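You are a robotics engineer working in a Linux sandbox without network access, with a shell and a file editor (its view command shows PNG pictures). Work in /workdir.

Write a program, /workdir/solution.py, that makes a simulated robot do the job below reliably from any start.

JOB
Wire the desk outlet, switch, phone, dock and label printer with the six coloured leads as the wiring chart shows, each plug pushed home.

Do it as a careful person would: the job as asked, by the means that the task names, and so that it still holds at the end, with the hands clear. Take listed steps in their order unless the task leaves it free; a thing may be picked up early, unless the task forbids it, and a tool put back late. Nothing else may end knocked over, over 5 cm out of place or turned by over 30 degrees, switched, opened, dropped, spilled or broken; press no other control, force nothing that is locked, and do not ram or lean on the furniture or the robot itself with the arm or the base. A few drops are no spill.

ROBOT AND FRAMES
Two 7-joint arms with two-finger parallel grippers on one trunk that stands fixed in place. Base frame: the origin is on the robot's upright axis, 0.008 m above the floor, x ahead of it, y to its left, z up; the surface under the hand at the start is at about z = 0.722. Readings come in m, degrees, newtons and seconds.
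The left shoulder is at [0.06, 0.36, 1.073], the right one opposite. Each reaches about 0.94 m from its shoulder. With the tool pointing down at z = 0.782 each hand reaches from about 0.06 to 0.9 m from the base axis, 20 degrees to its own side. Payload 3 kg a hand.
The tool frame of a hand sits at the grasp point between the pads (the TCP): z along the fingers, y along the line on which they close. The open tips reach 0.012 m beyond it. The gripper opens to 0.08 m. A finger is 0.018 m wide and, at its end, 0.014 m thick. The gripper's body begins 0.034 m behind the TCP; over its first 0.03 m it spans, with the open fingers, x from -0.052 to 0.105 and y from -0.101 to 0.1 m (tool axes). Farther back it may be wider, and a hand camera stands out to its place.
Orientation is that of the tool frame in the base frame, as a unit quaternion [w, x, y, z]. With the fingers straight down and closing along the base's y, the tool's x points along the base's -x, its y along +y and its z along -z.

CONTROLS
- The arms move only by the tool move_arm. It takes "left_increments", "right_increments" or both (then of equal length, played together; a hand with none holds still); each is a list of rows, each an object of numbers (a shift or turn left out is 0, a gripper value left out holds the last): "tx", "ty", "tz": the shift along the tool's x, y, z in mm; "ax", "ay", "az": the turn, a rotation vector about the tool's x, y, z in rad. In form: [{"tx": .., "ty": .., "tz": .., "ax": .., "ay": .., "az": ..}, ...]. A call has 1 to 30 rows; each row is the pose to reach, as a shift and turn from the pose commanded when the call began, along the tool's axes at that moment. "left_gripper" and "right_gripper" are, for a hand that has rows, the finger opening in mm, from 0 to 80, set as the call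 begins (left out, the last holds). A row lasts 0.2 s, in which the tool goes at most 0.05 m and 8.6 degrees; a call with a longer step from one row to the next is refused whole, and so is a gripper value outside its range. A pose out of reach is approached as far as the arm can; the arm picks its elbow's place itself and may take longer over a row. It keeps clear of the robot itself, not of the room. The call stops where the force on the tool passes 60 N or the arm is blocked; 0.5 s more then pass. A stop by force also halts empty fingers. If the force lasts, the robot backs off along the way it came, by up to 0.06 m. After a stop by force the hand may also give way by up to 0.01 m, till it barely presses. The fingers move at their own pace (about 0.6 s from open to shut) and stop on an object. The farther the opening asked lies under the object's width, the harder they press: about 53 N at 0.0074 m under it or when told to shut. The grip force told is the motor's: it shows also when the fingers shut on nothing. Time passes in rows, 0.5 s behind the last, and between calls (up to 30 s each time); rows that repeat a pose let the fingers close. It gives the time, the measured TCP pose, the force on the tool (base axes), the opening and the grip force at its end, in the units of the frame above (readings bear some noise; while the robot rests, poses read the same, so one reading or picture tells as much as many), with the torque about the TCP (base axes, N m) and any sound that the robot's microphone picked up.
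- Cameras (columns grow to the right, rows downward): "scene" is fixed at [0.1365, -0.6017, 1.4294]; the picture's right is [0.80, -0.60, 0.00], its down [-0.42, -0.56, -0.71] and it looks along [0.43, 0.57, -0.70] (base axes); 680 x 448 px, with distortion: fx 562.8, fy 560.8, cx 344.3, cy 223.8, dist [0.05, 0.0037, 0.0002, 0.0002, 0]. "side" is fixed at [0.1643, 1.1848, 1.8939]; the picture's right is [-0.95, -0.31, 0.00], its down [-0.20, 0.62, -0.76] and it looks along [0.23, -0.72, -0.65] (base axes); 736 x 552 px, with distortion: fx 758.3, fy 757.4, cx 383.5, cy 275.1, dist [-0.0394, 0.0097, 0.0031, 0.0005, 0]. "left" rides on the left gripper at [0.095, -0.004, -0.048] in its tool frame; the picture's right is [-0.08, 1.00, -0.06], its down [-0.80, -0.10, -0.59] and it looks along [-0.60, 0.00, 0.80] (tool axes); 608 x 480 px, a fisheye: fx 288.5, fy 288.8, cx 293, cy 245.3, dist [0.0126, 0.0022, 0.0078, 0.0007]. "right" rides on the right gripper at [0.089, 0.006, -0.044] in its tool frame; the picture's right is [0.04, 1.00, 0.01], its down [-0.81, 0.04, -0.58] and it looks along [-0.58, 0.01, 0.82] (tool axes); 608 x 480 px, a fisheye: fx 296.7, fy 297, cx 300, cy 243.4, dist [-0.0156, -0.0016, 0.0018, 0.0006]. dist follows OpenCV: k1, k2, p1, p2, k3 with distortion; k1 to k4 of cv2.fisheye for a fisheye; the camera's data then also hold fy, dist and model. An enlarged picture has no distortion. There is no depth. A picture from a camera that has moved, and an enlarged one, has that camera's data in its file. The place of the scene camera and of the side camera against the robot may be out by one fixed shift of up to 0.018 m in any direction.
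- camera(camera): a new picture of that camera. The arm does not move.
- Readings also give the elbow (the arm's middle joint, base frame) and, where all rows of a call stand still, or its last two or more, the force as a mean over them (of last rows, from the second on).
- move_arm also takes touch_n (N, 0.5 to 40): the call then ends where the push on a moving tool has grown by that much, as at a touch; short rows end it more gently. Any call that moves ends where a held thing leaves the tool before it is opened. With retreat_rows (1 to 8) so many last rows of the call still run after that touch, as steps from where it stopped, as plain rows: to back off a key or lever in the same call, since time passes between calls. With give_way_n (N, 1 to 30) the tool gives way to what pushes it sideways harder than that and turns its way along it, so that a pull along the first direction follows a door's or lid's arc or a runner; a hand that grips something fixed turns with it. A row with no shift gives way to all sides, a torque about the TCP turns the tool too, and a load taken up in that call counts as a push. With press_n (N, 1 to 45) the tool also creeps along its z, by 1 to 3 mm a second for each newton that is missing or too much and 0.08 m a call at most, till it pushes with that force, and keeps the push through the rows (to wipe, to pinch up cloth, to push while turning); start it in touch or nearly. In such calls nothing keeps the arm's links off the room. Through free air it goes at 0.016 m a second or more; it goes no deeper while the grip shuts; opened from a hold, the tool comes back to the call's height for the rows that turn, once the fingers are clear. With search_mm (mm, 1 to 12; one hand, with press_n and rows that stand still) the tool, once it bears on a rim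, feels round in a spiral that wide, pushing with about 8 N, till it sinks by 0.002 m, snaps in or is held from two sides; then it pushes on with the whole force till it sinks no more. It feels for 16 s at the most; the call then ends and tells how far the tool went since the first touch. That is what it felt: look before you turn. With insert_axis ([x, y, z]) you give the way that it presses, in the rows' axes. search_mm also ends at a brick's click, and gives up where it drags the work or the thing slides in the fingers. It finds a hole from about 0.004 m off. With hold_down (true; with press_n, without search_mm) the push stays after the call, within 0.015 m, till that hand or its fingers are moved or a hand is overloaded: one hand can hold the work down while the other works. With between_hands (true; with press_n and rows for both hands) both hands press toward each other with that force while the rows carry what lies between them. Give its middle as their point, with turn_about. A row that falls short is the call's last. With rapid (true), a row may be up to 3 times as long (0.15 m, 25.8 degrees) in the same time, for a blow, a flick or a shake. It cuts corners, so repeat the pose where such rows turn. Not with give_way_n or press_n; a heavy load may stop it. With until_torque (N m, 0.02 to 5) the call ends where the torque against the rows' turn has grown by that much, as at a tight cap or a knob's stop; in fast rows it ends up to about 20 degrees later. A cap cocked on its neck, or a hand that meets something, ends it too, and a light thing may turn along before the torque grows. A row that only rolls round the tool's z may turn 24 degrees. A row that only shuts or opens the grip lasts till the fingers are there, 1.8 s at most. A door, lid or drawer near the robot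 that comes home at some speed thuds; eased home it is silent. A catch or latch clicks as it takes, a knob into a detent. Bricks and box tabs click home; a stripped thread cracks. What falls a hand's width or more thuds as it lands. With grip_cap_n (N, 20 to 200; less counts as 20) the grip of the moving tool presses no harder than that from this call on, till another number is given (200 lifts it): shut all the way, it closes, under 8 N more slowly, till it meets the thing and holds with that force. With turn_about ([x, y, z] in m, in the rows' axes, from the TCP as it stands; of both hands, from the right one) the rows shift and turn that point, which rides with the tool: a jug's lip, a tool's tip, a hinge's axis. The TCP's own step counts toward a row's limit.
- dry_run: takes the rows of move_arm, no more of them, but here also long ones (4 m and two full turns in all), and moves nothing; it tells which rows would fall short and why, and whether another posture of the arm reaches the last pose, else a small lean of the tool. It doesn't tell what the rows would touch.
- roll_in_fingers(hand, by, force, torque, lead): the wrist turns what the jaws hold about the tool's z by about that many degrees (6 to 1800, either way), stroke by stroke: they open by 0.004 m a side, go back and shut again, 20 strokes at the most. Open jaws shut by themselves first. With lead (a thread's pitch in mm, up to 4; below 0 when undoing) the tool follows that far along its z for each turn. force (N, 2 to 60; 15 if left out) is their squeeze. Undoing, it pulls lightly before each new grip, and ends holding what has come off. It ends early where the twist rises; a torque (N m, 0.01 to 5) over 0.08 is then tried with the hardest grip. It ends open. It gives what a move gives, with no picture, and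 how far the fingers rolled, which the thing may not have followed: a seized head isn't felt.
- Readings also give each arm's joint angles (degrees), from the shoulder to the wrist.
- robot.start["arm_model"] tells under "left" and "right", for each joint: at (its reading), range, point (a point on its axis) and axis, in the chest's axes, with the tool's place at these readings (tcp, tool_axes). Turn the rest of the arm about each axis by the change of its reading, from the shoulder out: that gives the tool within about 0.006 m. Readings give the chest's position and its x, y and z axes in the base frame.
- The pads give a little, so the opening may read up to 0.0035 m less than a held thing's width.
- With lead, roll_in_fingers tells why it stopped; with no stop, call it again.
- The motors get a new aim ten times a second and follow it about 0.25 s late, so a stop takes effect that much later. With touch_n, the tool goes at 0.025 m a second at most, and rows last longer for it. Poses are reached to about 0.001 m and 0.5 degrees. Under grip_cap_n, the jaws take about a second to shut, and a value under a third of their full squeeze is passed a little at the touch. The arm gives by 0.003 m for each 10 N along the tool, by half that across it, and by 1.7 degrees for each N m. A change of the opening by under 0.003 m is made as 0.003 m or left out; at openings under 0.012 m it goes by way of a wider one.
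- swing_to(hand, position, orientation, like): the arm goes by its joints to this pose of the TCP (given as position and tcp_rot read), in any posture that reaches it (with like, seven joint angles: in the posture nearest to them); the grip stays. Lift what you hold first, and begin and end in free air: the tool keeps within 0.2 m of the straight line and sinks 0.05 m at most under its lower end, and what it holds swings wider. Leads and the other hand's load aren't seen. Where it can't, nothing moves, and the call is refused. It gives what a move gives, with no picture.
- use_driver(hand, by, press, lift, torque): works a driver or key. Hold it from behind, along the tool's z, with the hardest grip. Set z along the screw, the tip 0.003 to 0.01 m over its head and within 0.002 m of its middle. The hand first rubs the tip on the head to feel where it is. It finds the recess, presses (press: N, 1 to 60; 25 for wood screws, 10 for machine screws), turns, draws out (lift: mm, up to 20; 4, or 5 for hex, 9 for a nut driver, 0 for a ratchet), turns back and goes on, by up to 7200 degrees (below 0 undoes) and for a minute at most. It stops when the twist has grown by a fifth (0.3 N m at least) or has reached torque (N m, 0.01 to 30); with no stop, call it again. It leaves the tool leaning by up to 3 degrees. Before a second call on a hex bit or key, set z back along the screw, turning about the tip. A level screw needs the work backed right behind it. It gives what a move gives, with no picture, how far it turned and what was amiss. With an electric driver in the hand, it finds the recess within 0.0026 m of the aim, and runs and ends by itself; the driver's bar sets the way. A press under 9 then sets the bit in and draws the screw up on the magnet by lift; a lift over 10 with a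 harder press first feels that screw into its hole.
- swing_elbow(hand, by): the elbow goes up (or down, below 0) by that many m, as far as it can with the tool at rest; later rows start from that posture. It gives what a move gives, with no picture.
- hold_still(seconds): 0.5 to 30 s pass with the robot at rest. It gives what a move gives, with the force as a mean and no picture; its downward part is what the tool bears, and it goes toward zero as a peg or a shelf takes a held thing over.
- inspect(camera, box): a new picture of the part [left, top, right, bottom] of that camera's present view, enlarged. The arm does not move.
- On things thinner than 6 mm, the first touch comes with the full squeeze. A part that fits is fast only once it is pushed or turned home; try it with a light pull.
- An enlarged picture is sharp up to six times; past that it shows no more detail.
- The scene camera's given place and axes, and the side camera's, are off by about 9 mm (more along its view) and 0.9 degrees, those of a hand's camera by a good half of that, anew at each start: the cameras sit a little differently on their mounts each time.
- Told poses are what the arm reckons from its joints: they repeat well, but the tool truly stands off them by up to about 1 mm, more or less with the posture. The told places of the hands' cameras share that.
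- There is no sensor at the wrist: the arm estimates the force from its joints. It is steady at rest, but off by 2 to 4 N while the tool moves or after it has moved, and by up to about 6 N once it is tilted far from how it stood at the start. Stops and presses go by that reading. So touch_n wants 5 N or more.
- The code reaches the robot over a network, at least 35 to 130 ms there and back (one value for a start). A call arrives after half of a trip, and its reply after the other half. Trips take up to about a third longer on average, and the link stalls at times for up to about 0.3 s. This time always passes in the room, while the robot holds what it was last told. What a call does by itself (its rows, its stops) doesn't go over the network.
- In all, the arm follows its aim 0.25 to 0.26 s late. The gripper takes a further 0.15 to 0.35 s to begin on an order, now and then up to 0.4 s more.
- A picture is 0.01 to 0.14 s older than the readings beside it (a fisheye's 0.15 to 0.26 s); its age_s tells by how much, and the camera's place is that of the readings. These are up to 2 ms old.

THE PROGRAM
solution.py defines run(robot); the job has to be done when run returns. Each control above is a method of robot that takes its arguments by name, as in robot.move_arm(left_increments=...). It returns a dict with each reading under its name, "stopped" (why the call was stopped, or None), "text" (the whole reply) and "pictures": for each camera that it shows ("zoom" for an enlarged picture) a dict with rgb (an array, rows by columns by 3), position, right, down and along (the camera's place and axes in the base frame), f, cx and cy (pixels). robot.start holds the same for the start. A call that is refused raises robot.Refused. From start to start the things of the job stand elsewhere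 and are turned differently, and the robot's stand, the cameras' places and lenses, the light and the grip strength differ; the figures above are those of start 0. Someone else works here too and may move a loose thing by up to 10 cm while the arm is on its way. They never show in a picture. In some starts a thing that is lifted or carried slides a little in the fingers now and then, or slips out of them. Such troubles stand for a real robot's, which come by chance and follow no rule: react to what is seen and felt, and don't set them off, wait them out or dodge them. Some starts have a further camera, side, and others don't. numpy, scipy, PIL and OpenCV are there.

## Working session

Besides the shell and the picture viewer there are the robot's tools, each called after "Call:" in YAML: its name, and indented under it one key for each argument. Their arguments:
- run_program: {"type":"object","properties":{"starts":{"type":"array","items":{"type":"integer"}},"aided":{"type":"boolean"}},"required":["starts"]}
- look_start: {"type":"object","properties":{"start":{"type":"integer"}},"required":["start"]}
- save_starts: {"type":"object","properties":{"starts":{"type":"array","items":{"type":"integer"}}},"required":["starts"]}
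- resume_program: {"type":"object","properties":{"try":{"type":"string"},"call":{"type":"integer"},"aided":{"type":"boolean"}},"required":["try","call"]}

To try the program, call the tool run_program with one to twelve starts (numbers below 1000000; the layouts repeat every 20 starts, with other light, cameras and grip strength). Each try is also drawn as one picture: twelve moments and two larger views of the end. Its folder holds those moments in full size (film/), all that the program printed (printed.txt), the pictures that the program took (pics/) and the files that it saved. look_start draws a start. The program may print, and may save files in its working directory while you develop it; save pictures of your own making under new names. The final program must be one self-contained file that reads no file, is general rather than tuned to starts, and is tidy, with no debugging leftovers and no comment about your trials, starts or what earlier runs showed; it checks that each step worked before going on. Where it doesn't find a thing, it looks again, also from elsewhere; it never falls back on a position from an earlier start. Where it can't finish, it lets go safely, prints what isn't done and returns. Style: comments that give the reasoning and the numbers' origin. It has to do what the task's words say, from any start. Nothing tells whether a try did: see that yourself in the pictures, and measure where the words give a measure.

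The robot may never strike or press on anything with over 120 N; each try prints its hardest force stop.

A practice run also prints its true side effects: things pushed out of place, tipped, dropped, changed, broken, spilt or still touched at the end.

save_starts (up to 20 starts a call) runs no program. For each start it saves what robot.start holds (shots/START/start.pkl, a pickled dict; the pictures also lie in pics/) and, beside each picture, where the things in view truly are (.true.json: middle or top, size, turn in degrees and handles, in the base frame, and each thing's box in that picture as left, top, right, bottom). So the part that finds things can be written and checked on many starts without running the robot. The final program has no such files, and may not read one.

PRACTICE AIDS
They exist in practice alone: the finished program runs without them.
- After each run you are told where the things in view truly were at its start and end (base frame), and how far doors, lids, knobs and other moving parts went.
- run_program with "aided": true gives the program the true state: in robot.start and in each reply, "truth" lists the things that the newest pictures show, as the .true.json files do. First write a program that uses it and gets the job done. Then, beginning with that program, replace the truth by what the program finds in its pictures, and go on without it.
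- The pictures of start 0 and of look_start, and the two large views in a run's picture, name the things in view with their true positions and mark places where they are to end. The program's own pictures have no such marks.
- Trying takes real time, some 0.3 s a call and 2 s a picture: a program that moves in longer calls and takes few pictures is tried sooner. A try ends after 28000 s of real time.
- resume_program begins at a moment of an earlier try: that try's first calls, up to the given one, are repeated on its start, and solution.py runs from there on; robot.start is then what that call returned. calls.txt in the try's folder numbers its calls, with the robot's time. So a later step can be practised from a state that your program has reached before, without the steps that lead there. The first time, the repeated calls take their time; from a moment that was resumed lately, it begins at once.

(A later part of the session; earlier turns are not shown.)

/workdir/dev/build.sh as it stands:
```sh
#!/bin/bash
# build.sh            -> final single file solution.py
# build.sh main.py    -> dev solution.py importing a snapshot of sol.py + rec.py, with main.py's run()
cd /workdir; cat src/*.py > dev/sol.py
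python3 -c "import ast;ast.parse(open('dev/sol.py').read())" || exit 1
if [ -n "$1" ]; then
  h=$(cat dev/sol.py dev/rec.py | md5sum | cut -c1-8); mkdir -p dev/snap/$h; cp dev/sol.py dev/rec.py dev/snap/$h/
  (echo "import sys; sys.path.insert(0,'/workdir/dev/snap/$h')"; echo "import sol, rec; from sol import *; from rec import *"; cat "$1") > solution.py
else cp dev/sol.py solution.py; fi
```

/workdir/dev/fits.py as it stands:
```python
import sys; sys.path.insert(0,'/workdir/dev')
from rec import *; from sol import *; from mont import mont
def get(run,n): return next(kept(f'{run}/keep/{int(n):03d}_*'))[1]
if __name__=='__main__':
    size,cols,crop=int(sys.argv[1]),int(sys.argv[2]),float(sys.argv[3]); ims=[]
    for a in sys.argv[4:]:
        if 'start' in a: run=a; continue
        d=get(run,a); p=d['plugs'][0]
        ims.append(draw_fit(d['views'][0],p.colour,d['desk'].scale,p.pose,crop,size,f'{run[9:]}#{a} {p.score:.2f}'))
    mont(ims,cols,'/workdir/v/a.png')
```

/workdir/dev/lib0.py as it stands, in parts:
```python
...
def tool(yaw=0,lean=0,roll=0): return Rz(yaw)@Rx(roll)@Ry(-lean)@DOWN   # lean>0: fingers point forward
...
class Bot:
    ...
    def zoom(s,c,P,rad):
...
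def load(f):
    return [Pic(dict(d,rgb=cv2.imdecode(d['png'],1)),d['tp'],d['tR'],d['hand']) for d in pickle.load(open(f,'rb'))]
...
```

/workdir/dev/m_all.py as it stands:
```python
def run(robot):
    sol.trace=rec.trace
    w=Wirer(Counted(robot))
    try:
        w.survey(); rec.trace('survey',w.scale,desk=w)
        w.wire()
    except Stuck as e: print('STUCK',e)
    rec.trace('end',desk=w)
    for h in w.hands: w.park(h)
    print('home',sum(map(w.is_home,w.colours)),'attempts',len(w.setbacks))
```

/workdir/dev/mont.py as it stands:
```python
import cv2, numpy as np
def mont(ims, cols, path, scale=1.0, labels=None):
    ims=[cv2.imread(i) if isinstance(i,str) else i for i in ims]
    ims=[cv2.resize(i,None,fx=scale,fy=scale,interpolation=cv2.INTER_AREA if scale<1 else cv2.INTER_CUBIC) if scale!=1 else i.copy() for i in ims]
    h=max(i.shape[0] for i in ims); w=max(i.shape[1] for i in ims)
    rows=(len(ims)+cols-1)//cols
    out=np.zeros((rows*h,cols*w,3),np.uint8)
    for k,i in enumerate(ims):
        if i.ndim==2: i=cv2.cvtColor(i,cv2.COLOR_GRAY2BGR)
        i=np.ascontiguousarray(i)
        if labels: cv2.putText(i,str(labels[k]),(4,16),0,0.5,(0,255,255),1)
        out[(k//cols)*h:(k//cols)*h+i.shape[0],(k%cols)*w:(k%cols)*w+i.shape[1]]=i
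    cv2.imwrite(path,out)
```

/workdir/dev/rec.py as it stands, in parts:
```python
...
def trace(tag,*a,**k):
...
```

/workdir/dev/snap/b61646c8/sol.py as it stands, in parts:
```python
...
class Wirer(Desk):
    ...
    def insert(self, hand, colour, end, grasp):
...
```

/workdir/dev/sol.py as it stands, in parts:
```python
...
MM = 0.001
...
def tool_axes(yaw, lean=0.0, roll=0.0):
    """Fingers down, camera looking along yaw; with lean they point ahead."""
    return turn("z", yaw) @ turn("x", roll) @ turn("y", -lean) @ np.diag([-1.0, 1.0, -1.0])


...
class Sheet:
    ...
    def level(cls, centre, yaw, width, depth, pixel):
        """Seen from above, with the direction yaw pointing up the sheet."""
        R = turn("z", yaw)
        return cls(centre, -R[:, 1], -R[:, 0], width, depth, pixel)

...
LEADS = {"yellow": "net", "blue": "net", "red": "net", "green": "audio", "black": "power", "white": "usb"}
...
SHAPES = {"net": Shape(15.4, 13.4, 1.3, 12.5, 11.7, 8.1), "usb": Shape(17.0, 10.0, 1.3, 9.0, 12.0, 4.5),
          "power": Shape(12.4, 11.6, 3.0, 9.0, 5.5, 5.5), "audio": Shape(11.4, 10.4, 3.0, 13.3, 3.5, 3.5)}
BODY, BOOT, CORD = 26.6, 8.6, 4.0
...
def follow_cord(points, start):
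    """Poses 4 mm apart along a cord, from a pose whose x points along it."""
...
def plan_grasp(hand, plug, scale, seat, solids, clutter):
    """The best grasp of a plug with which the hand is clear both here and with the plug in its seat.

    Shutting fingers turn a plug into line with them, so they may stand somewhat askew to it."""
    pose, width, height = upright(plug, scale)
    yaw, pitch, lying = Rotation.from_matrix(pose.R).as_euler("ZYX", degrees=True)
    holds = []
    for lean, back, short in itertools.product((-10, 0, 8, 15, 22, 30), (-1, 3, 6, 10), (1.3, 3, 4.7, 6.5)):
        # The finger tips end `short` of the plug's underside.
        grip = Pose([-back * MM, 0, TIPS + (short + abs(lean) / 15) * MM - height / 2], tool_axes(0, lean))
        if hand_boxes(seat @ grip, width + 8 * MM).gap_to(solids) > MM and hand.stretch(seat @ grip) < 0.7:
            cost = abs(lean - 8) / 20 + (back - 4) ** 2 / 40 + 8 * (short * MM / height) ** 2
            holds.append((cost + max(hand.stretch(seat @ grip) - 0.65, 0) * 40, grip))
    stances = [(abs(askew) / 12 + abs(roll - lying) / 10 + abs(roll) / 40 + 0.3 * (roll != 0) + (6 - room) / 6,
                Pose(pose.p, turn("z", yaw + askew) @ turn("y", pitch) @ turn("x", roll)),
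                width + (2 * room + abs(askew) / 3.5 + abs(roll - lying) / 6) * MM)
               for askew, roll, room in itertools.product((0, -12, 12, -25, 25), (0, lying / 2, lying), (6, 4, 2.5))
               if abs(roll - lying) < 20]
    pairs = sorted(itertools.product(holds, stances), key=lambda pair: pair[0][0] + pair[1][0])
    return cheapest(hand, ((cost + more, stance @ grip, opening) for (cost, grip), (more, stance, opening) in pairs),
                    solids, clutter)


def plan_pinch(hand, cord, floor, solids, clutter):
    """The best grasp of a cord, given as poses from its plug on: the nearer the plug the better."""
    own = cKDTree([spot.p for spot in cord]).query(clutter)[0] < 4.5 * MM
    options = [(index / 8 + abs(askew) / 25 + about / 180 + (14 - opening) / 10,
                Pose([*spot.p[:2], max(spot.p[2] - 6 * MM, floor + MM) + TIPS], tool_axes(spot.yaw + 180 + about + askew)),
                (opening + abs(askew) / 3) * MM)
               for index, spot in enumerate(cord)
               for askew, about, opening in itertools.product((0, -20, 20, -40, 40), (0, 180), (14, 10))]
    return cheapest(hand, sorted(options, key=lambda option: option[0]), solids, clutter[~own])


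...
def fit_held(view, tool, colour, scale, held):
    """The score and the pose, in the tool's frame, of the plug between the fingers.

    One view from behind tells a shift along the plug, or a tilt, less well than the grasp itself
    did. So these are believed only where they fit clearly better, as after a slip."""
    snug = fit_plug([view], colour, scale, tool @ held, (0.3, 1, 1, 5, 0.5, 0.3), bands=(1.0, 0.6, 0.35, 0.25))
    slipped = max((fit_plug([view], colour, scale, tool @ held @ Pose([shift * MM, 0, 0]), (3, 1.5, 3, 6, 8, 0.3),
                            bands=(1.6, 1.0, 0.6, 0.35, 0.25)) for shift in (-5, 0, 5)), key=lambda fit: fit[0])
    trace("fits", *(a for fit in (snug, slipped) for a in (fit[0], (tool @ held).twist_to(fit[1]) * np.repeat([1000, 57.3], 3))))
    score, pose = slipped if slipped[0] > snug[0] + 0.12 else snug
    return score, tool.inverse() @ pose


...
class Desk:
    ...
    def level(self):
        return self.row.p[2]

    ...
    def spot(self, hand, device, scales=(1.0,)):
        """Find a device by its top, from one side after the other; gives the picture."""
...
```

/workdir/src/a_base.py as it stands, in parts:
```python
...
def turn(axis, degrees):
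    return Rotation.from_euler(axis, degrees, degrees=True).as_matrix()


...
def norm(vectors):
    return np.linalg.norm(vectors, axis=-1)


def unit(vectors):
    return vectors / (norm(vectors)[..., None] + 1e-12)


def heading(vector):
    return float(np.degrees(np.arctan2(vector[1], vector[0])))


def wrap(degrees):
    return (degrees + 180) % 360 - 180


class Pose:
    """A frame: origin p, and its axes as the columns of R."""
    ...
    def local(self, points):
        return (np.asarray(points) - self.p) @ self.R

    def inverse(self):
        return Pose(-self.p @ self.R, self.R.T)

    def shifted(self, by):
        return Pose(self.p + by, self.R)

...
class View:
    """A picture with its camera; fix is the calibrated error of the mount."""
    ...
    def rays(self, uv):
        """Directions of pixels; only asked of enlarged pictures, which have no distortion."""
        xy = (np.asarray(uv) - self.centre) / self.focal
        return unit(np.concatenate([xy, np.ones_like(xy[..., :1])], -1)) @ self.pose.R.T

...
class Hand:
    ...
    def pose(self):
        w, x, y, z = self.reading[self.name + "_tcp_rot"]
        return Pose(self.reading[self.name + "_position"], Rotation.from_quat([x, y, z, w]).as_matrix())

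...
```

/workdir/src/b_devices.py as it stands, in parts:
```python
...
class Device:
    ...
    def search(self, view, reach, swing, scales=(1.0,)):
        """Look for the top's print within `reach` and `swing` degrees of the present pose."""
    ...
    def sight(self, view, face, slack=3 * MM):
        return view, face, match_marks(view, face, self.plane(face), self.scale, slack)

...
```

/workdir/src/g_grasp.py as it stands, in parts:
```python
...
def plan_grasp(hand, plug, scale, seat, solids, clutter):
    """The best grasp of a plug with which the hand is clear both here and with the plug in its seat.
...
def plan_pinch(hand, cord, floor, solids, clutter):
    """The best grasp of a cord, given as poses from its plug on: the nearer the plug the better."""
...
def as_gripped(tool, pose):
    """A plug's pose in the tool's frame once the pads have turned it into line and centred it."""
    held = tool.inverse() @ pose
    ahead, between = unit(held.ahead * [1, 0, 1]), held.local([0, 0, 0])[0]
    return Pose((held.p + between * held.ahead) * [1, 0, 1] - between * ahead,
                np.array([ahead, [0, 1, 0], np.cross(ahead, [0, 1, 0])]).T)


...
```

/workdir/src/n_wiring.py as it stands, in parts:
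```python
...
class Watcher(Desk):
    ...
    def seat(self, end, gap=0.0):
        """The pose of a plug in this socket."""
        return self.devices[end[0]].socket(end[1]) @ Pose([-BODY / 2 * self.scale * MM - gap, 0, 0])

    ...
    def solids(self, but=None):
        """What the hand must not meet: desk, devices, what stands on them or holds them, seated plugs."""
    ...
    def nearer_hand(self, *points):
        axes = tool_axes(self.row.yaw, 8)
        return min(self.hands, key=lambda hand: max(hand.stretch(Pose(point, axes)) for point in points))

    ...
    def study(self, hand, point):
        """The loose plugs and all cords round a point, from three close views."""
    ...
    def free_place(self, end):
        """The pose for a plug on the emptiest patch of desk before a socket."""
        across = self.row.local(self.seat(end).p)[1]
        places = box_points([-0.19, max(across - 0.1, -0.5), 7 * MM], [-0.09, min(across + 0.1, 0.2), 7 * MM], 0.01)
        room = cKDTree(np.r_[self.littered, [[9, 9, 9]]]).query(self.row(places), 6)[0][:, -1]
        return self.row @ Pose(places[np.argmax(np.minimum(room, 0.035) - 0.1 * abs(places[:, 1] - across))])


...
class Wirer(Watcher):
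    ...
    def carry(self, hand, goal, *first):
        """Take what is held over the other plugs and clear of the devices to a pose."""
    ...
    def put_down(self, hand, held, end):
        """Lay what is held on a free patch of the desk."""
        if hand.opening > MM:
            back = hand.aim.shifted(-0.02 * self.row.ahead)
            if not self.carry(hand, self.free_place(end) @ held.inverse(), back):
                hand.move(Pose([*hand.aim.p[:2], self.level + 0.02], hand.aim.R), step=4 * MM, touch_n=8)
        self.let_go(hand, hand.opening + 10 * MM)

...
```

```bash
cd /workdir && python3 - <<'E'
s=open('src/g_grasp.py').read()
s=s.replace('''    return Pose((held.p + between * held.ahead) * [1, 0, 1] - between * ahead,
                np.array([ahead, [0, 1, 0], np.cross(ahead, [0, 1, 0])]).T)
''','''    left = unit(np.cross(held.R[:, 2], ahead))
    return Pose((held.p + between * held.ahead) * [1, 0, 1] - between * ahead, np.c_[ahead, left, np.cross(ahead, left)])
''')
open('src/g_grasp.py','w').write(s)
s=open('src/n_wiring.py').read()
s=s.replace('''            back = hand.aim.shifted(-0.02 * self.row.ahead)
            if not self.carry(hand, self.free_place(end) @ held.inverse(), back):
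''','''            # The plug is to point at the devices, as far as the wrist allows.
            wrist = heading(-hand.aim.ahead) - wrap((hand.aim @ held).yaw - self.row.yaw)
            place = self.free_place(end) @ Pose(R=turn("z", np.clip(wrist, -90, 90) - wrist))
            if not self.carry(hand, place @ held.inverse(), hand.aim.shifted(-0.02 * self.row.ahead)):
''')
open('src/n_wiring.py','w').write(s)
E
dev/build.sh dev/m_all.py; cat > dev/t10.py <<'E'
import sys; sys.path.insert(0,'/workdir/dev')
from rec import *; from sol import *; from mont import mont
import rec,sol
from fits import get
rec.keep=lambda *a,**k:0; rec.log=print
for run,n in (('011_start0',10),('011_start0',52),('011_start0',81),('011_start7',59),('011_start1',51),('011_start1',66)):
    d=get(run,n); w=d['desk']; w.gaps={e:0.0 for e in w.home}; w.littered=np.zeros((0,3)); V=iter([d['views'][1],d['views'][0],d['views'][2]])
    w.view_from=lambda *a:next(V)
    plugs,cords=w.study(None,d['point']); plug=min(plugs,key=lambda p:norm(p.pose.p-d['point']))
    end=[e for e in w.wiring[plug.colour] if e not in w.gaps][-1]; hand=w.nearer_hand(plug.pose.p,w.seat(end).p)
    clutter=w.clutter([o for o in plugs if o is not plug],cords); x,y,z=plug.pose.local(clutter).T; clutter=clutter[(np.hypot(y,z)>6*MM)&(np.hypot(x,y)<0.05)]
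    t=time.time(); g=plan_grasp(hand,plug,w.scale,w.seat(end),w.solids(end),clutter)
    rec.trace('plan',plug.colour,end,time.time()-t,plug=plug,grasp=g,desk=w)
    cord=follow_cord(cords[plug.colour],plug.pose@Pose([-(BODY/2+BOOT+2)*w.scale*MM,0,0],turn('z',180))); t=time.time()
    p=plan_pinch(hand,cord,w.level,w.solids(),w.clutter(plugs,cords))
    print('   cord',len(cord),np.round(plug.pose.local(cord[-1].p)*1000),p and (round(p.cost,2),round(p.crowding,2),np.round(plug.pose.local(p.pose.p)*1000)),round(time.time()-t,2),w.row.local(w.free_place(end).p))
E
python3 dev/t10.py 2>&1 | tail -14
```

```text
0|1s plan black ('OUTLET', 1) 0.04 #0 ypr[91.0 0.5 -4.3] cost 1.0 crowd 0.0 lean 8 grip[-3.0 -0.8 10.0] open 25 stance[91.0 0.5 -4.3]
   cord 12 [-68.   0.  -1.] (np.float64(6.55), np.float64(3.45), array([-69.,  -1.,   8.])) 0.02 [-0.19    0.1314  0.007 ]
0|5s plan green ('DOCK', 1) 0.05 #0 ypr[1.5 -0.8 0.8] cost 1.4 crowd 0.2 lean 15 grip[-3.0 0.2 11.2] open 24 stance[1.5 -0.8 0.8]
   cord 1 [-25.   0.   0.] (np.float64(13.0), np.float64(8.67), array([-24.,   0.,   9.])) 0.0 [-0.19  -0.34   0.007]
0|7s plan red ('DOCK', 0) 0.16 #0 ypr[-14.1 2.0 -0.3] cost 7.0 crowd 3.4 lean 8 grip[-6.0 -0.1 12.6] open 28 stance[-14.1 2.0 -0.3]
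   cord 12 [-71.  -0.  -5.] (np.float64(1.0), np.float64(0.0), array([-59.,  -0.,   6.])) 0.02 [-0.19   -0.2944  0.007 ]
0|9s plan green ('PHONE', 1) 0.14 #0 ypr[86.9 -0.9 -6.1] cost 5.7 crowd 1.8 lean 8 grip[1.0 -0.9 9.1] open 21 stance[74.9 -0.9 -5.8]
   cord 13 [-71.   9.   0.] (np.float64(2.05), np.float64(0.36), array([-71.,   8.,  10.])) 0.03 [-0.19   -0.1698  0.007 ]
0|14s plan green ('DOCK', 1) 0.86 #0 ypr[51.5 0.4 2.9] NO GRASP
   cord 16 [-87.   3.  -0.] (np.float64(3.49), np.float64(0.84), array([-45.,   1.,   8.])) 0.06 [-0.19   -0.3408  0.007 ]
0|16s plan white ('PRINTER', 0) 0.08 #0 ypr[-53.4 1.0 1.4] cost 8.5 crowd 4.7 lean 22 grip[-3.0 0.3 11.9] open 30 stance[-53.4 1.0 1.4]
   cord 16 [-85. -13.  -3.] (np.float64(5.38), np.float64(2.58), array([-74.,  -9.,   7.])) 0.04 [-0.19   -0.4812  0.007 ]
```

```bash
cd /workdir && python3 - <<'E'
s=open('src/g_grasp.py').read()
s=s.replace('''    own = cKDTree([spot.p for spot in cord]).query(clutter)[0] < 4.5 * MM
''','''    # Carved from three views, the cord itself comes out about twice as high as wide.
    axis = np.concatenate([spot(np.outer([-6, -3, 0, 3], [MM, 0, 0])) for spot in cord])
    own = cKDTree(axis * [1, 1, 0.5]).query(clutter * [1, 1, 0.5])[0] < 5.5 * MM
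''')
s=s.replace("0.3 * (roll != 0)","0.5 * (roll != 0)")
s=s.replace('''    return score, tool.inverse() @ pose
''','''    held, shape = tool.inverse() @ pose, SHAPES[LEADS[colour]]
    if shape.nose_width == shape.nose_height:
        # A round nose goes in at any roll, so the hand may stay level.
        held = held @ Pose(R=turn("x", np.degrees(np.arctan2(held.R[1, 2], held.R[1, 1]))))
    return score, held
''')
open('src/g_grasp.py','w').write(s)
E
dev/build.sh dev/m_all.py; python3 dev/t10.py 2>&1 | grep cord | cut -c1-90; python3 - <<'E' 2>&1 | tail
import sys; sys.path.insert(0,'/workdir/dev')
from sol import *
held=Pose(R=tool_axes(0,8).T@turn('x',10))
print((held@Pose(R=turn("x", np.degrees(np.arctan2(held.R[1, 2], held.R[1, 1]))))).R.round(3))
E
```

```text
   cord 12 [-68.   0.  -1.] (np.float64(0.12), np.float64(0.0), array([-29.,  -1.,   8.]))
   cord 1 [-25.   0.   0.] (np.float64(13.0), np.float64(8.67), array([-24.,   0.,   9.]))
   cord 12 [-71.  -0.  -5.] (np.float64(1.0), np.float64(0.0), array([-59.,  -0.,   6.])) 
   cord 13 [-71.   9.   0.] (np.float64(0.12), np.float64(0.0), array([-28.,  -1.,   8.]))
   cord 16 [-87.   3.  -0.] (np.float64(1.98), np.float64(0.0), array([-37.,   1.,   9.]))
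   cord 16 [-85. -13.  -3.] (np.float64(3.77), np.float64(1.51), array([-74.,  -9.,   7.])
[[-0.99  -0.    -0.139]
 [ 0.     1.    -0.   ]
 [ 0.139 -0.    -0.99 ]]
```

Call:
run_program:
  starts: [12,13,14,15,16,17,18,19]

```text
start 12: the program ran to its end; ended at 1456 s after 715 calls; force stops 0; side effects: none; picture: runs/012_start12/film.png
truly, at the start (base frame, m): yellow lead middle [0.433, 0.014, 0.737]; yellow plug middle [0.538, 0.09, 0.741], turned -63.0 degrees; yellow plug middle [0.515, 0.022, 0.741], turned -31.0 degrees; black lead middle [0.501, 0.219, 0.739]; black plug middle [0.619, 0.225, 0.741], turned -113.0 degrees; black plug middle [0.566, 0.229, 0.74], turned -31.0 degrees; blue lead middle [0.54, -0.129, 0.737]; blue plug middle [0.636, -0.069, 0.741], turned -70.0 degrees; blue plug middle [0.635, -0.091, 0.741], turned -58.0 degrees; green lead middle [0.524, -0.06, 0.737]; green plug middle [0.605, 0.02, 0.739], turned -60.0 degrees; green plug middle [0.634, -0.032, 0.739], turned -60.0 degrees; red lead middle [0.499, -0.346, 0.737]; red plug middle [0.61, -0.327, 0.741], turned -88.0 degrees; red plug middle [0.607, -0.366, 0.741], turned -90.0 degrees; white lead middle [0.522, -0.231, 0.737]
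truly, at the end (base frame, m): yellow lead middle [0.582, 0.171, 0.75]; yellow plug middle [0.679, 0.264, 0.762], turned -85.0 degrees; yellow plug middle [0.688, 0.09, 0.762], turned -89.0 degrees; black lead middle [0.586, 0.171, 0.749]; black plug middle [0.684, 0.13, 0.761], turned -88.0 degrees; black plug middle [0.679, 0.223, 0.762], turned -86.0 degrees; blue lead middle [0.589, -0.006, 0.747]; blue plug middle [0.69, 0.048, 0.762], turned -87.0 degrees; blue plug middle [0.7, -0.059, 0.762], turned -88.0 degrees; green lead middle [0.599, -0.177, 0.751]; green plug middle [0.703, -0.103, 0.762], turned -87.0 degrees; green plug middle [0.705, -0.245, 0.762], turned -87.0 degrees; red lead middle [0.596, -0.176, 0.748]; red plug middle [0.705, -0.145, 0.762], turned -87.0 degrees; red plug middle [0.702, -0.206, 0.762], turned -87.0 degrees; white lead middle [0.604, -0.336, 0.749]
home 12 attempts 19

start 13: the program crashed; ended at 38 s after 30 calls; force stops 0; side effects: none; picture: runs/012_start13/film.png
truly, at the start (base frame, m): yellow lead middle [0.441, 0.066, 0.73]; yellow plug middle [0.53, 0.145, 0.733], turned -74.0 degrees; yellow plug middle [0.562, 0.052, 0.733], turned -75.0 degrees; black lead middle [0.342, 0.244, 0.727]; black plug middle [0.441, 0.259, 0.732], turned -106.0 degrees; black plug middle [0.456, 0.214, 0.732], turned -89.0 degrees; blue lead middle [0.435, -0.168, 0.729]; blue plug middle [0.52, -0.125, 0.733], turned -95.0 degrees; blue plug middle [0.563, -0.188, 0.733], turned -88.0 degrees; green lead middle [0.451, 0.035, 0.728]; green plug middle [0.54, -0.025, 0.731], turned -149.0 degrees; green plug middle [0.518, -0.058, 0.731], turned -124.0 degrees; red lead middle [0.359, -0.315, 0.728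]; red plug middle [0.456, -0.272, 0.733], turned -83.0 degrees; red plug middle [0.473, -0.37, 0.733], turned -119.0 degrees; white lead middle [0.45, -0.303, 0.73]
truly, at the end (base frame, m): yellow lead middle [0.441, 0.066, 0.73]; yellow plug middle [0.53, 0.145, 0.733], turned -74.0 degrees; yellow plug middle [0.562, 0.052, 0.733], turned -75.0 degrees; black lead middle [0.342, 0.244, 0.727]; black plug middle [0.441, 0.259, 0.732], turned -106.0 degrees; black plug middle [0.456, 0.214, 0.732], turned -89.0 degrees; blue lead middle [0.435, -0.168, 0.729]; blue plug middle [0.52, -0.125, 0.733], turned -95.0 degrees; blue plug middle [0.563, -0.188, 0.733], turned -88.0 degrees; green lead middle [0.451, 0.035, 0.728]; green plug middle [0.54, -0.025, 0.731], turned -149.0 degrees; green plug middle [0.518, -0.058, 0.731], turned -124.0 degrees; red lead middle [0.359, -0.315, 0.728]; red plug middle [0.456, -0.272, 0.733], turned -83.0 degrees; red plug middle [0.473, -0.37, 0.733], turned -119.0 degrees; white lead middle [0.45, -0.303, 0.73]
STUCK the left camera could not be calibrated
Traceback (most recent call last):
  File "/workdir/dev/snap/25b7abe2/sol.py", line 1105, in colours
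    return {end: colour for colour, ends in self.wiring.items() for end in ends}
                                            ^^^^^^^^^^^^^^^^^
AttributeError: 'NoneType' object has no attribute 'items'

start 14: the program ran to its end; ended at 2243 s after 1035 calls; force stops 0; side effects: none; picture: runs/012_start14/film.png
truly, at the start (base frame, m): yellow lead middle [0.474, 0.124, 0.74]; yellow plug middle [0.528, 0.199, 0.743], turned -87.0 degrees; yellow plug middle [0.611, 0.12, 0.743], turned -98.0 degrees; black lead middle [0.425, 0.291, 0.739]; black plug middle [0.529, 0.342, 0.742], turned -75.0 degrees; black plug middle [0.533, 0.258, 0.742], turned -102.0 degrees; blue lead middle [0.489, -0.105, 0.74]; blue plug middle [0.565, -0.072, 0.743], turned -94.0 degrees; blue plug middle [0.62, -0.115, 0.743], turned -93.0 degrees; green lead middle [0.484, 0.007, 0.739]; green plug middle [0.555, 0.109, 0.742], turned -56.0 degrees; green plug middle [0.611, -0.061, 0.742], turned -105.0 degrees; red lead middle [0.378, -0.244, 0.737]; red plug middle [0.491, -0.222, 0.743], turned -94.0 degrees; red plug middle [0.475, -0.311, 0.743], turned -115.0 degrees; white lead middle [0.499, -0.22, 0.739]
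truly, at the end (base frame, m): yellow lead middle [0.561, 0.225, 0.752]; yellow plug middle [0.661, 0.319, 0.765], turned -90.0 degrees; yellow plug middle [0.663, 0.143, 0.765], turned -90.0 degrees; black lead middle [0.554, 0.234, 0.751]; black plug middle [0.66, 0.278, 0.765], turned -91.0 degrees; black plug middle [0.661, 0.185, 0.765], turned -90.0 degrees; blue lead middle [0.558, 0.071, 0.75]; blue plug middle [0.663, 0.102, 0.765], turned -89.0 degrees; blue plug middle [0.667, 0.039, 0.765], turned -90.0 degrees; green lead middle [0.567, -0.093, 0.75]; green plug middle [0.668, -0.005, 0.765], turned -89.0 degrees; green plug middle [0.664, -0.191, 0.765], turned -90.0 degrees; red lead middle [0.56, -0.107, 0.749]; red plug middle [0.667, -0.048, 0.765], turned -89.0 degrees; red plug middle [0.663, -0.152, 0.764], turned -87.0 degrees; white lead middle [0.537, -0.254, 0.745]
home 11 attempts 60

start 15: the program crashed; ended at 39 s after 30 calls; force stops 0; side effects: none; picture: runs/012_start15/film.png
truly, at the start (base frame, m): yellow lead middle [0.45, 0.161, 0.733]; yellow plug middle [0.517, 0.255, 0.737], turned -57.0 degrees; yellow plug middle [0.547, 0.211, 0.737], turned -41.0 degrees; black lead middle [0.452, 0.309, 0.733]; black plug middle [0.488, 0.413, 0.736], turned -66.0 degrees; black plug middle [0.585, 0.324, 0.736], turned -72.0 degrees; blue lead middle [0.522, 0.035, 0.735]; blue plug middle [0.625, 0.027, 0.737], turned -117.0 degrees; blue plug middle [0.63, -0.004, 0.737], turned -94.0 degrees; green lead middle [0.518, 0.087, 0.733]; green plug middle [0.598, 0.132, 0.735], turned -107.0 degrees; green plug middle [0.634, 0.114, 0.735], turned -62.0 degrees; red lead middle [0.611, -0.295, 0.733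]; red plug middle [0.659, -0.179, 0.737], turned -44.0 degrees; red plug middle [0.744, -0.303, 0.737], turned -83.0 degrees; white lead middle [0.532, -0.044, 0.732]
truly, at the end (base frame, m): yellow lead middle [0.45, 0.161, 0.733]; yellow plug middle [0.517, 0.255, 0.737], turned -57.0 degrees; yellow plug middle [0.547, 0.211, 0.737], turned -41.0 degrees; black lead middle [0.452, 0.309, 0.733]; black plug middle [0.488, 0.413, 0.736], turned -66.0 degrees; black plug middle [0.585, 0.324, 0.736], turned -72.0 degrees; blue lead middle [0.522, 0.035, 0.735]; blue plug middle [0.625, 0.027, 0.737], turned -117.0 degrees; blue plug middle [0.63, -0.004, 0.737], turned -94.0 degrees; green lead middle [0.518, 0.087, 0.733]; green plug middle [0.598, 0.132, 0.735], turned -107.0 degrees; green plug middle [0.634, 0.114, 0.735], turned -62.0 degrees; red lead middle [0.611, -0.295, 0.733]; red plug middle [0.659, -0.179, 0.737], turned -44.0 degrees; red plug middle [0.744, -0.303, 0.737], turned -83.0 degrees; white lead middle [0.532, -0.044, 0.732]
STUCK the left camera could not be calibrated
Traceback (most recent call last):
  File "/workdir/dev/snap/25b7abe2/sol.py", line 1105, in colours
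    return {end: colour for colour, ends in self.wiring.items() for end in ends}
                                            ^^^^^^^^^^^^^^^^^
AttributeError: 'NoneType' object has no attribute 'items'

start 16: the program crashed; ended at 37 s after 33 calls; force stops 0; side effects: none; picture: runs/012_start16/film.png
truly, at the start (base frame, m): yellow lead middle [0.593, 0.038, 0.727]; yellow plug middle [0.676, -0.001, 0.731], turned -135.0 degrees; yellow plug middle [0.679, -0.056, 0.731], turned -130.0 degrees; black lead middle [0.619, 0.129, 0.727]; black plug middle [0.739, 0.123, 0.73], turned -108.0 degrees; black plug middle [0.702, 0.103, 0.73], turned -65.0 degrees; blue lead middle [0.531, -0.213, 0.73]; blue plug middle [0.661, -0.22, 0.732], turned -71.0 degrees; blue plug middle [0.584, -0.219, 0.731], turned -47.0 degrees; green lead middle [0.525, -0.091, 0.727]; green plug middle [0.606, -0.093, 0.729], turned -131.0 degrees; green plug middle [0.646, -0.144, 0.729], turned -101.0 degrees; red lead middle [0.445, -0.52, 0.727]; red plug middle [0.53, -0.494, 0.731], turned -80.0 degrees; red plug middle [0.571, -0.541, 0.731], turned -95.0 degrees; white lead middle [0.506, -0.303, 0.727]
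truly, at the end (base frame, m): yellow lead middle [0.593, 0.038, 0.727]; yellow plug middle [0.676, -0.001, 0.731], turned -135.0 degrees; yellow plug middle [0.679, -0.056, 0.731], turned -130.0 degrees; black lead middle [0.619, 0.129, 0.727]; black plug middle [0.739, 0.123, 0.73], turned -108.0 degrees; black plug middle [0.702, 0.103, 0.73], turned -65.0 degrees; blue lead middle [0.531, -0.213, 0.73]; blue plug middle [0.661, -0.22, 0.732], turned -71.0 degrees; blue plug middle [0.584, -0.219, 0.731], turned -47.0 degrees; green lead middle [0.525, -0.091, 0.727]; green plug middle [0.606, -0.093, 0.729], turned -131.0 degrees; green plug middle [0.646, -0.144, 0.729], turned -101.0 degrees; red lead middle [0.445, -0.52, 0.727]; red plug middle [0.53, -0.494, 0.731], turned -80.0 degrees; red plug middle [0.571, -0.541, 0.731], turned -95.0 degrees; white lead middle [0.506, -0.303, 0.727]
STUCK the left camera's calibration doesn't add up
Traceback (most recent call last):
  File "/workdir/dev/snap/25b7abe2/sol.py", line 1105, in colours
    return {end: colour for colour, ends in self.wiring.items() for end in ends}
                                            ^^^^^^^^^^^^^^^^^
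AttributeError: 'NoneType' object has no attribute 'items'

start 17: the program ran to its end; ended at 1597 s after 761 calls; force stops 0; side effects: none; picture: runs/012_start17/film.png
truly, at the start (base frame, m): yellow lead middle [0.408, 0.329, 0.73]; yellow plug middle [0.459, 0.266, 0.729], turned -150.0 degrees; yellow plug middle [0.524, 0.284, 0.73], turned -121.0 degrees; black lead middle [0.402, 0.373, 0.726]; black plug middle [0.503, 0.361, 0.728], turned -111.0 degrees; black plug middle [0.508, 0.34, 0.728], turned -94.0 degrees; blue lead middle [0.44, 0.03, 0.726]; blue plug middle [0.526, 0.097, 0.729], turned -74.0 degrees; blue plug middle [0.561, 0.027, 0.729], turned -77.0 degrees; green lead middle [0.497, 0.18, 0.727]; green plug middle [0.606, 0.208, 0.728], turned -90.0 degrees; green plug middle [0.605, 0.148, 0.728], turned -90.0 degrees; red lead middle [0.453, -0.259, 0.726]; red plug middle [0.555, -0.178, 0.729], turned -59.0 degrees; red plug middle [0.529, -0.243, 0.729], turned -22.0 degrees; white lead middle [0.444, -0.052, 0.727]
truly, at the end (base frame, m): yellow lead middle [0.552, 0.334, 0.738]; yellow plug middle [0.638, 0.257, 0.751], turned -88.0 degrees; yellow plug middle [0.627, 0.431, 0.751], turned -86.0 degrees; black lead middle [0.526, 0.343, 0.738]; black plug middle [0.627, 0.391, 0.751], turned -87.0 degrees; black plug middle [0.634, 0.298, 0.751], turned -86.0 degrees; blue lead middle [0.541, 0.146, 0.738]; blue plug middle [0.64, 0.215, 0.751], turned -86.0 degrees; blue plug middle [0.652, 0.115, 0.751], turned -86.0 degrees; green lead middle [0.561, 0.021, 0.737]; green plug middle [0.655, 0.072, 0.751], turned -87.0 degrees; green plug middle [0.659, -0.078, 0.751], turned -87.0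 degrees; red lead middle [0.57, -0.057, 0.741]; red plug middle [0.657, 0.029, 0.751], turned -86.0 degrees; red plug middle [0.656, -0.038, 0.751], turned -86.0 degrees; white lead middle [0.575, -0.134, 0.739]
home 12 attempts 17

start 18: the program ran to its end; ended at 1346 s after 669 calls; force stops 0; side effects: none; picture: runs/012_start18/film.png
truly, at the start (base frame, m): yellow lead middle [0.438, 0.252, 0.737]; yellow plug middle [0.54, 0.298, 0.741], turned -72.0 degrees; yellow plug middle [0.55, 0.232, 0.741], turned -98.0 degrees; black lead middle [0.332, 0.363, 0.737]; black plug middle [0.435, 0.373, 0.74], turned -106.0 degrees; black plug middle [0.443, 0.326, 0.74], turned -97.0 degrees; blue lead middle [0.436, -0.102, 0.737]; blue plug middle [0.477, -0.009, 0.741], turned -49.0 degrees; blue plug middle [0.566, -0.066, 0.741], turned -65.0 degrees; green lead middle [0.418, 0.117, 0.737]; green plug middle [0.516, 0.183, 0.74], turned -58.0 degrees; green plug middle [0.533, 0.09, 0.74], turned -91.0 degrees; red lead middle [0.424, -0.309, 0.737]; red plug middle [0.472, -0.221, 0.741], turned -54.0 degrees; red plug middle [0.539, -0.253, 0.741], turned -53.0 degrees; white lead middle [0.414, -0.217, 0.737]
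truly, at the end (base frame, m): yellow lead middle [0.465, 0.281, 0.748]; yellow plug middle [0.56, 0.379, 0.763], turned -85.0 degrees; yellow plug middle [0.573, 0.203, 0.763], turned -86.0 degrees; black lead middle [0.459, 0.284, 0.75]; black plug middle [0.561, 0.336, 0.764], turned -86.0 degrees; black plug middle [0.568, 0.246, 0.763], turned -86.0 degrees; blue lead middle [0.476, 0.097, 0.749]; blue plug middle [0.577, 0.16, 0.763], turned -86.0 degrees; blue plug middle [0.586, 0.071, 0.763], turned -85.0 degrees; green lead middle [0.497, -0.031, 0.75]; green plug middle [0.589, 0.027, 0.763], turned -86.0 degrees; green plug middle [0.599, -0.131, 0.763], turned -86.0 degrees; red lead middle [0.502, -0.127, 0.747]; red plug middle [0.592, -0.017, 0.764], turned -86.0 degrees; red plug middle [0.596, -0.257, 0.741], turned -129.0 degrees; white lead middle [0.498, -0.209, 0.749]
STUCK a plug was not found
home 11 attempts 19

start 19: the program ran to its end; ended at 2547 s after 1258 calls; force stops 0; side effects: none; picture: runs/012_start19/film.png
truly, at the start (base frame, m): yellow lead middle [0.497, 0.261, 0.727]; yellow plug middle [0.608, 0.275, 0.729], turned -100.0 degrees; yellow plug middle [0.601, 0.249, 0.729], turned -86.0 degrees; black lead middle [0.436, 0.255, 0.726]; black plug middle [0.483, 0.341, 0.728], turned -87.0 degrees; black plug middle [0.572, 0.22, 0.728], turned -52.0 degrees; blue lead middle [0.577, 0.04, 0.726]; blue plug middle [0.689, 0.095, 0.729], turned -87.0 degrees; blue plug middle [0.681, 0.011, 0.729], turned -75.0 degrees; green lead middle [0.512, 0.095, 0.725]; green plug middle [0.603, 0.18, 0.728], turned -72.0 degrees; green plug middle [0.629, 0.021, 0.728], turned -114.0 degrees;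 red lead middle [0.491, -0.141, 0.724]; red plug middle [0.6, -0.102, 0.729], turned -82.0 degrees; red plug middle [0.595, -0.196, 0.729], turned -125.0 degrees; white lead middle [0.58, -0.118, 0.726]
truly, at the end (base frame, m): yellow lead middle [0.568, 0.311, 0.74]; yellow plug middle [0.647, 0.423, 0.752], turned -76.0 degrees; yellow plug middle [0.687, 0.252, 0.751], turned -77.0 degrees; black lead middle [0.563, 0.334, 0.735]; black plug middle [0.655, 0.382, 0.752], turned -78.0 degrees; black plug middle [0.676, 0.293, 0.751], turned -77.0 degrees; blue lead middle [0.602, 0.148, 0.735]; blue plug middle [0.697, 0.21, 0.752], turned -77.0 degrees; blue plug middle [0.716, 0.139, 0.751], turned -77.0 degrees; green lead middle [0.627, -0.006, 0.732]; green plug middle [0.617, 0.165, 0.729], turned 0.0 degrees; green plug middle [0.763, -0.074, 0.751], turned -77.0 degrees; red lead middle [0.667, 0.045, 0.743]; red plug middle [0.736, 0.052, 0.751], turned -77.0 degrees; red plug middle [0.753, -0.035, 0.752], turned -77.0 degrees; white lead middle [0.683, -0.163, 0.737]
home 11 attempts 60
```

```bash
cd /workdir; python3 - <<'E' 2>&1 | tail
import sys,glob; sys.path.insert(0,'/workdir/dev')
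from mont import mont; import cv2
ims=[];lab=[]
for r in (13,15,16):
    fs=sorted(glob.glob(f'runs/012_start{r}/pics/*zoom.png'))[-12:]
    ims+=[cv2.resize(cv2.imread(f),(150,150)) for f in fs]; lab+=[f.split('/')[-1][:3] for f in fs]
mont(ims,12,'v/a.png',1,lab)
E
```

```text
(no output)
```

View /workdir/v/a.png

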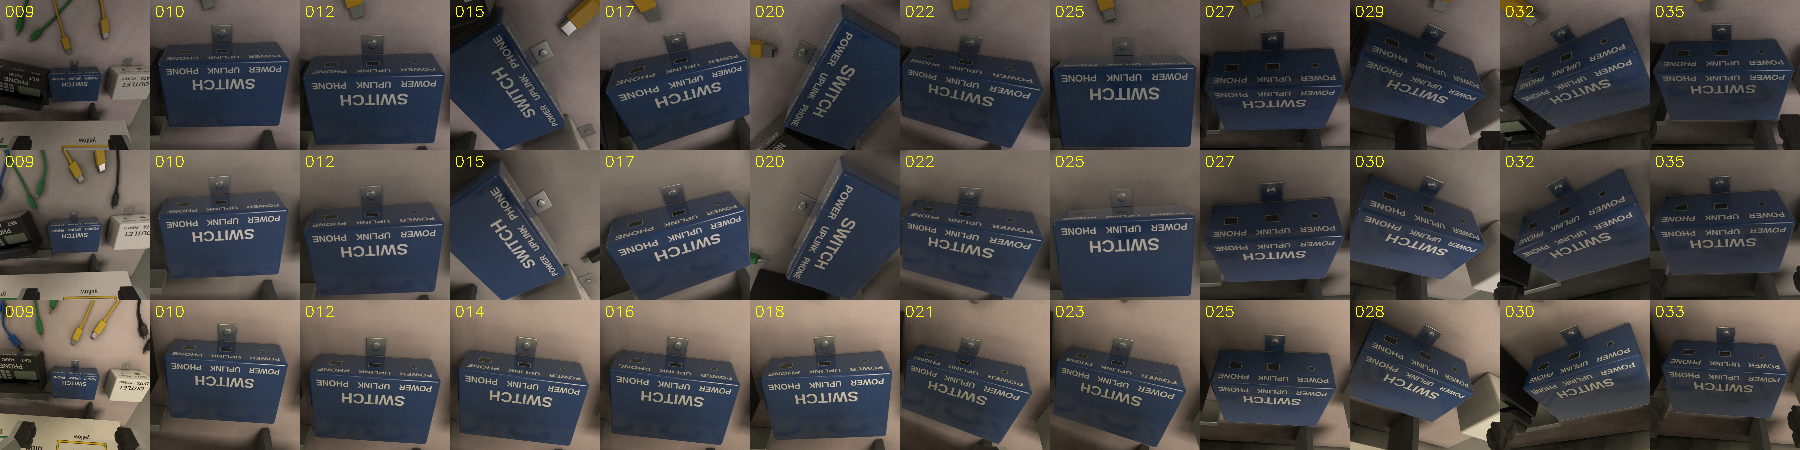

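```bash
cd /workdir && cat runs/012_start16/pics/014_zoom.json | tr -d ' \n' | cut -c1-400; echo; cat >> dev/rec.py <<'E'
def pic(path,fix=np.zeros(6)):
    import json
    d=json.load(open(path[:-4]+'.json')); d['rgb']=cv2.imread(path)[...,::-1].copy(); return sol.View(d,fix)
E
cat > dev/t11.py <<'E'
import sys; sys.path.insert(0,'/workdir/dev')
from rec import *; from sol import *; import sol
sp=sol.search_print; last=[]
def spy(*a): r=sp(*a); last.append(r); return r
sol.search_print=spy
for r in sys.argv[1:]:
    fs=sorted(glob.glob(f'runs/{r}/pics/*zoom.png')); V=[pic(f) for f in fs]; d=Device('SWITCH')
    v=V[-11]; ray=v.rays(np.array([304,304.])); p=v.pose.p+ray*(0.777-v.pose.p[2])/ray[2]; d.pose=Pose(p-[0.02,0,0.0554]); sc=(0.94,0.97,1,1.03,1.06)
    print(r,d.search(v,0.03,15,sc),d.pose.p,d.pose.yaw)
    out=[]
    for v in V[-10:]:
        ok=d.search(v,0.02,3,sc); out.append('%.2f/%.2f/%.2f/%d'%(last[-2][0],last[-1][0],last[-1][3],len(d.sight(v,d.top)[2]) if ok else -1))
    print(*out)
E
python3 dev/t11.py 012_start13 012_start15 012_start16 2>&1 | tail
```

```text
{"position":[0.6505,-0.0551,1.0011],"right":[0.1413,0.9883,-0.0568],"down":[0.8193,-0.0845,0.5671],"along":[0.5557,-0.1266,-0.8217],"f":994.8,"cx":266.5,"cy":453.3,"age_s":0.238}

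012_start13 True [0.6374 0.0707 0.7216] -0.5
0.79/0.72/1.06/0 0.67/0.58/1.06/0 0.74/0.66/1.06/0 0.69/0.59/1.06/0 0.72/0.63/1.06/0 0.83/0.76/1.06/1 0.52/0.43/1.06/-1 0.47/0.38/1.06/-1 0.48/0.39/1.06/-1 0.52/0.43/1.06/-1
012_start15 True [0.6619 0.2324 0.7216] 15.000000000000002
0.81/0.75/1.06/2 0.70/0.59/1.06/0 0.73/0.64/1.06/0 0.69/0.60/1.06/0 0.74/0.67/1.06/0 0.86/0.77/1.06/2 0.53/0.44/1.06/-1 0.46/0.37/1.06/-1 0.46/0.38/1.06/-1 0.48/0.39/1.06/-1
012_start16 True [ 0.7608 -0.0755  0.7216] -13.999999999999998
0.90/0.86/1.03/5 0.83/0.79/1.00/5 0.90/0.87/1.03/5 0.89/0.88/1.03/5 0.89/0.89/1.03/5 0.90/0.89/1.03/5 0.86/0.85/1.03/5 0.91/0.92/1.03/5 0.88/0.90/1.03/5 0.87/0.88/1.03/5
```

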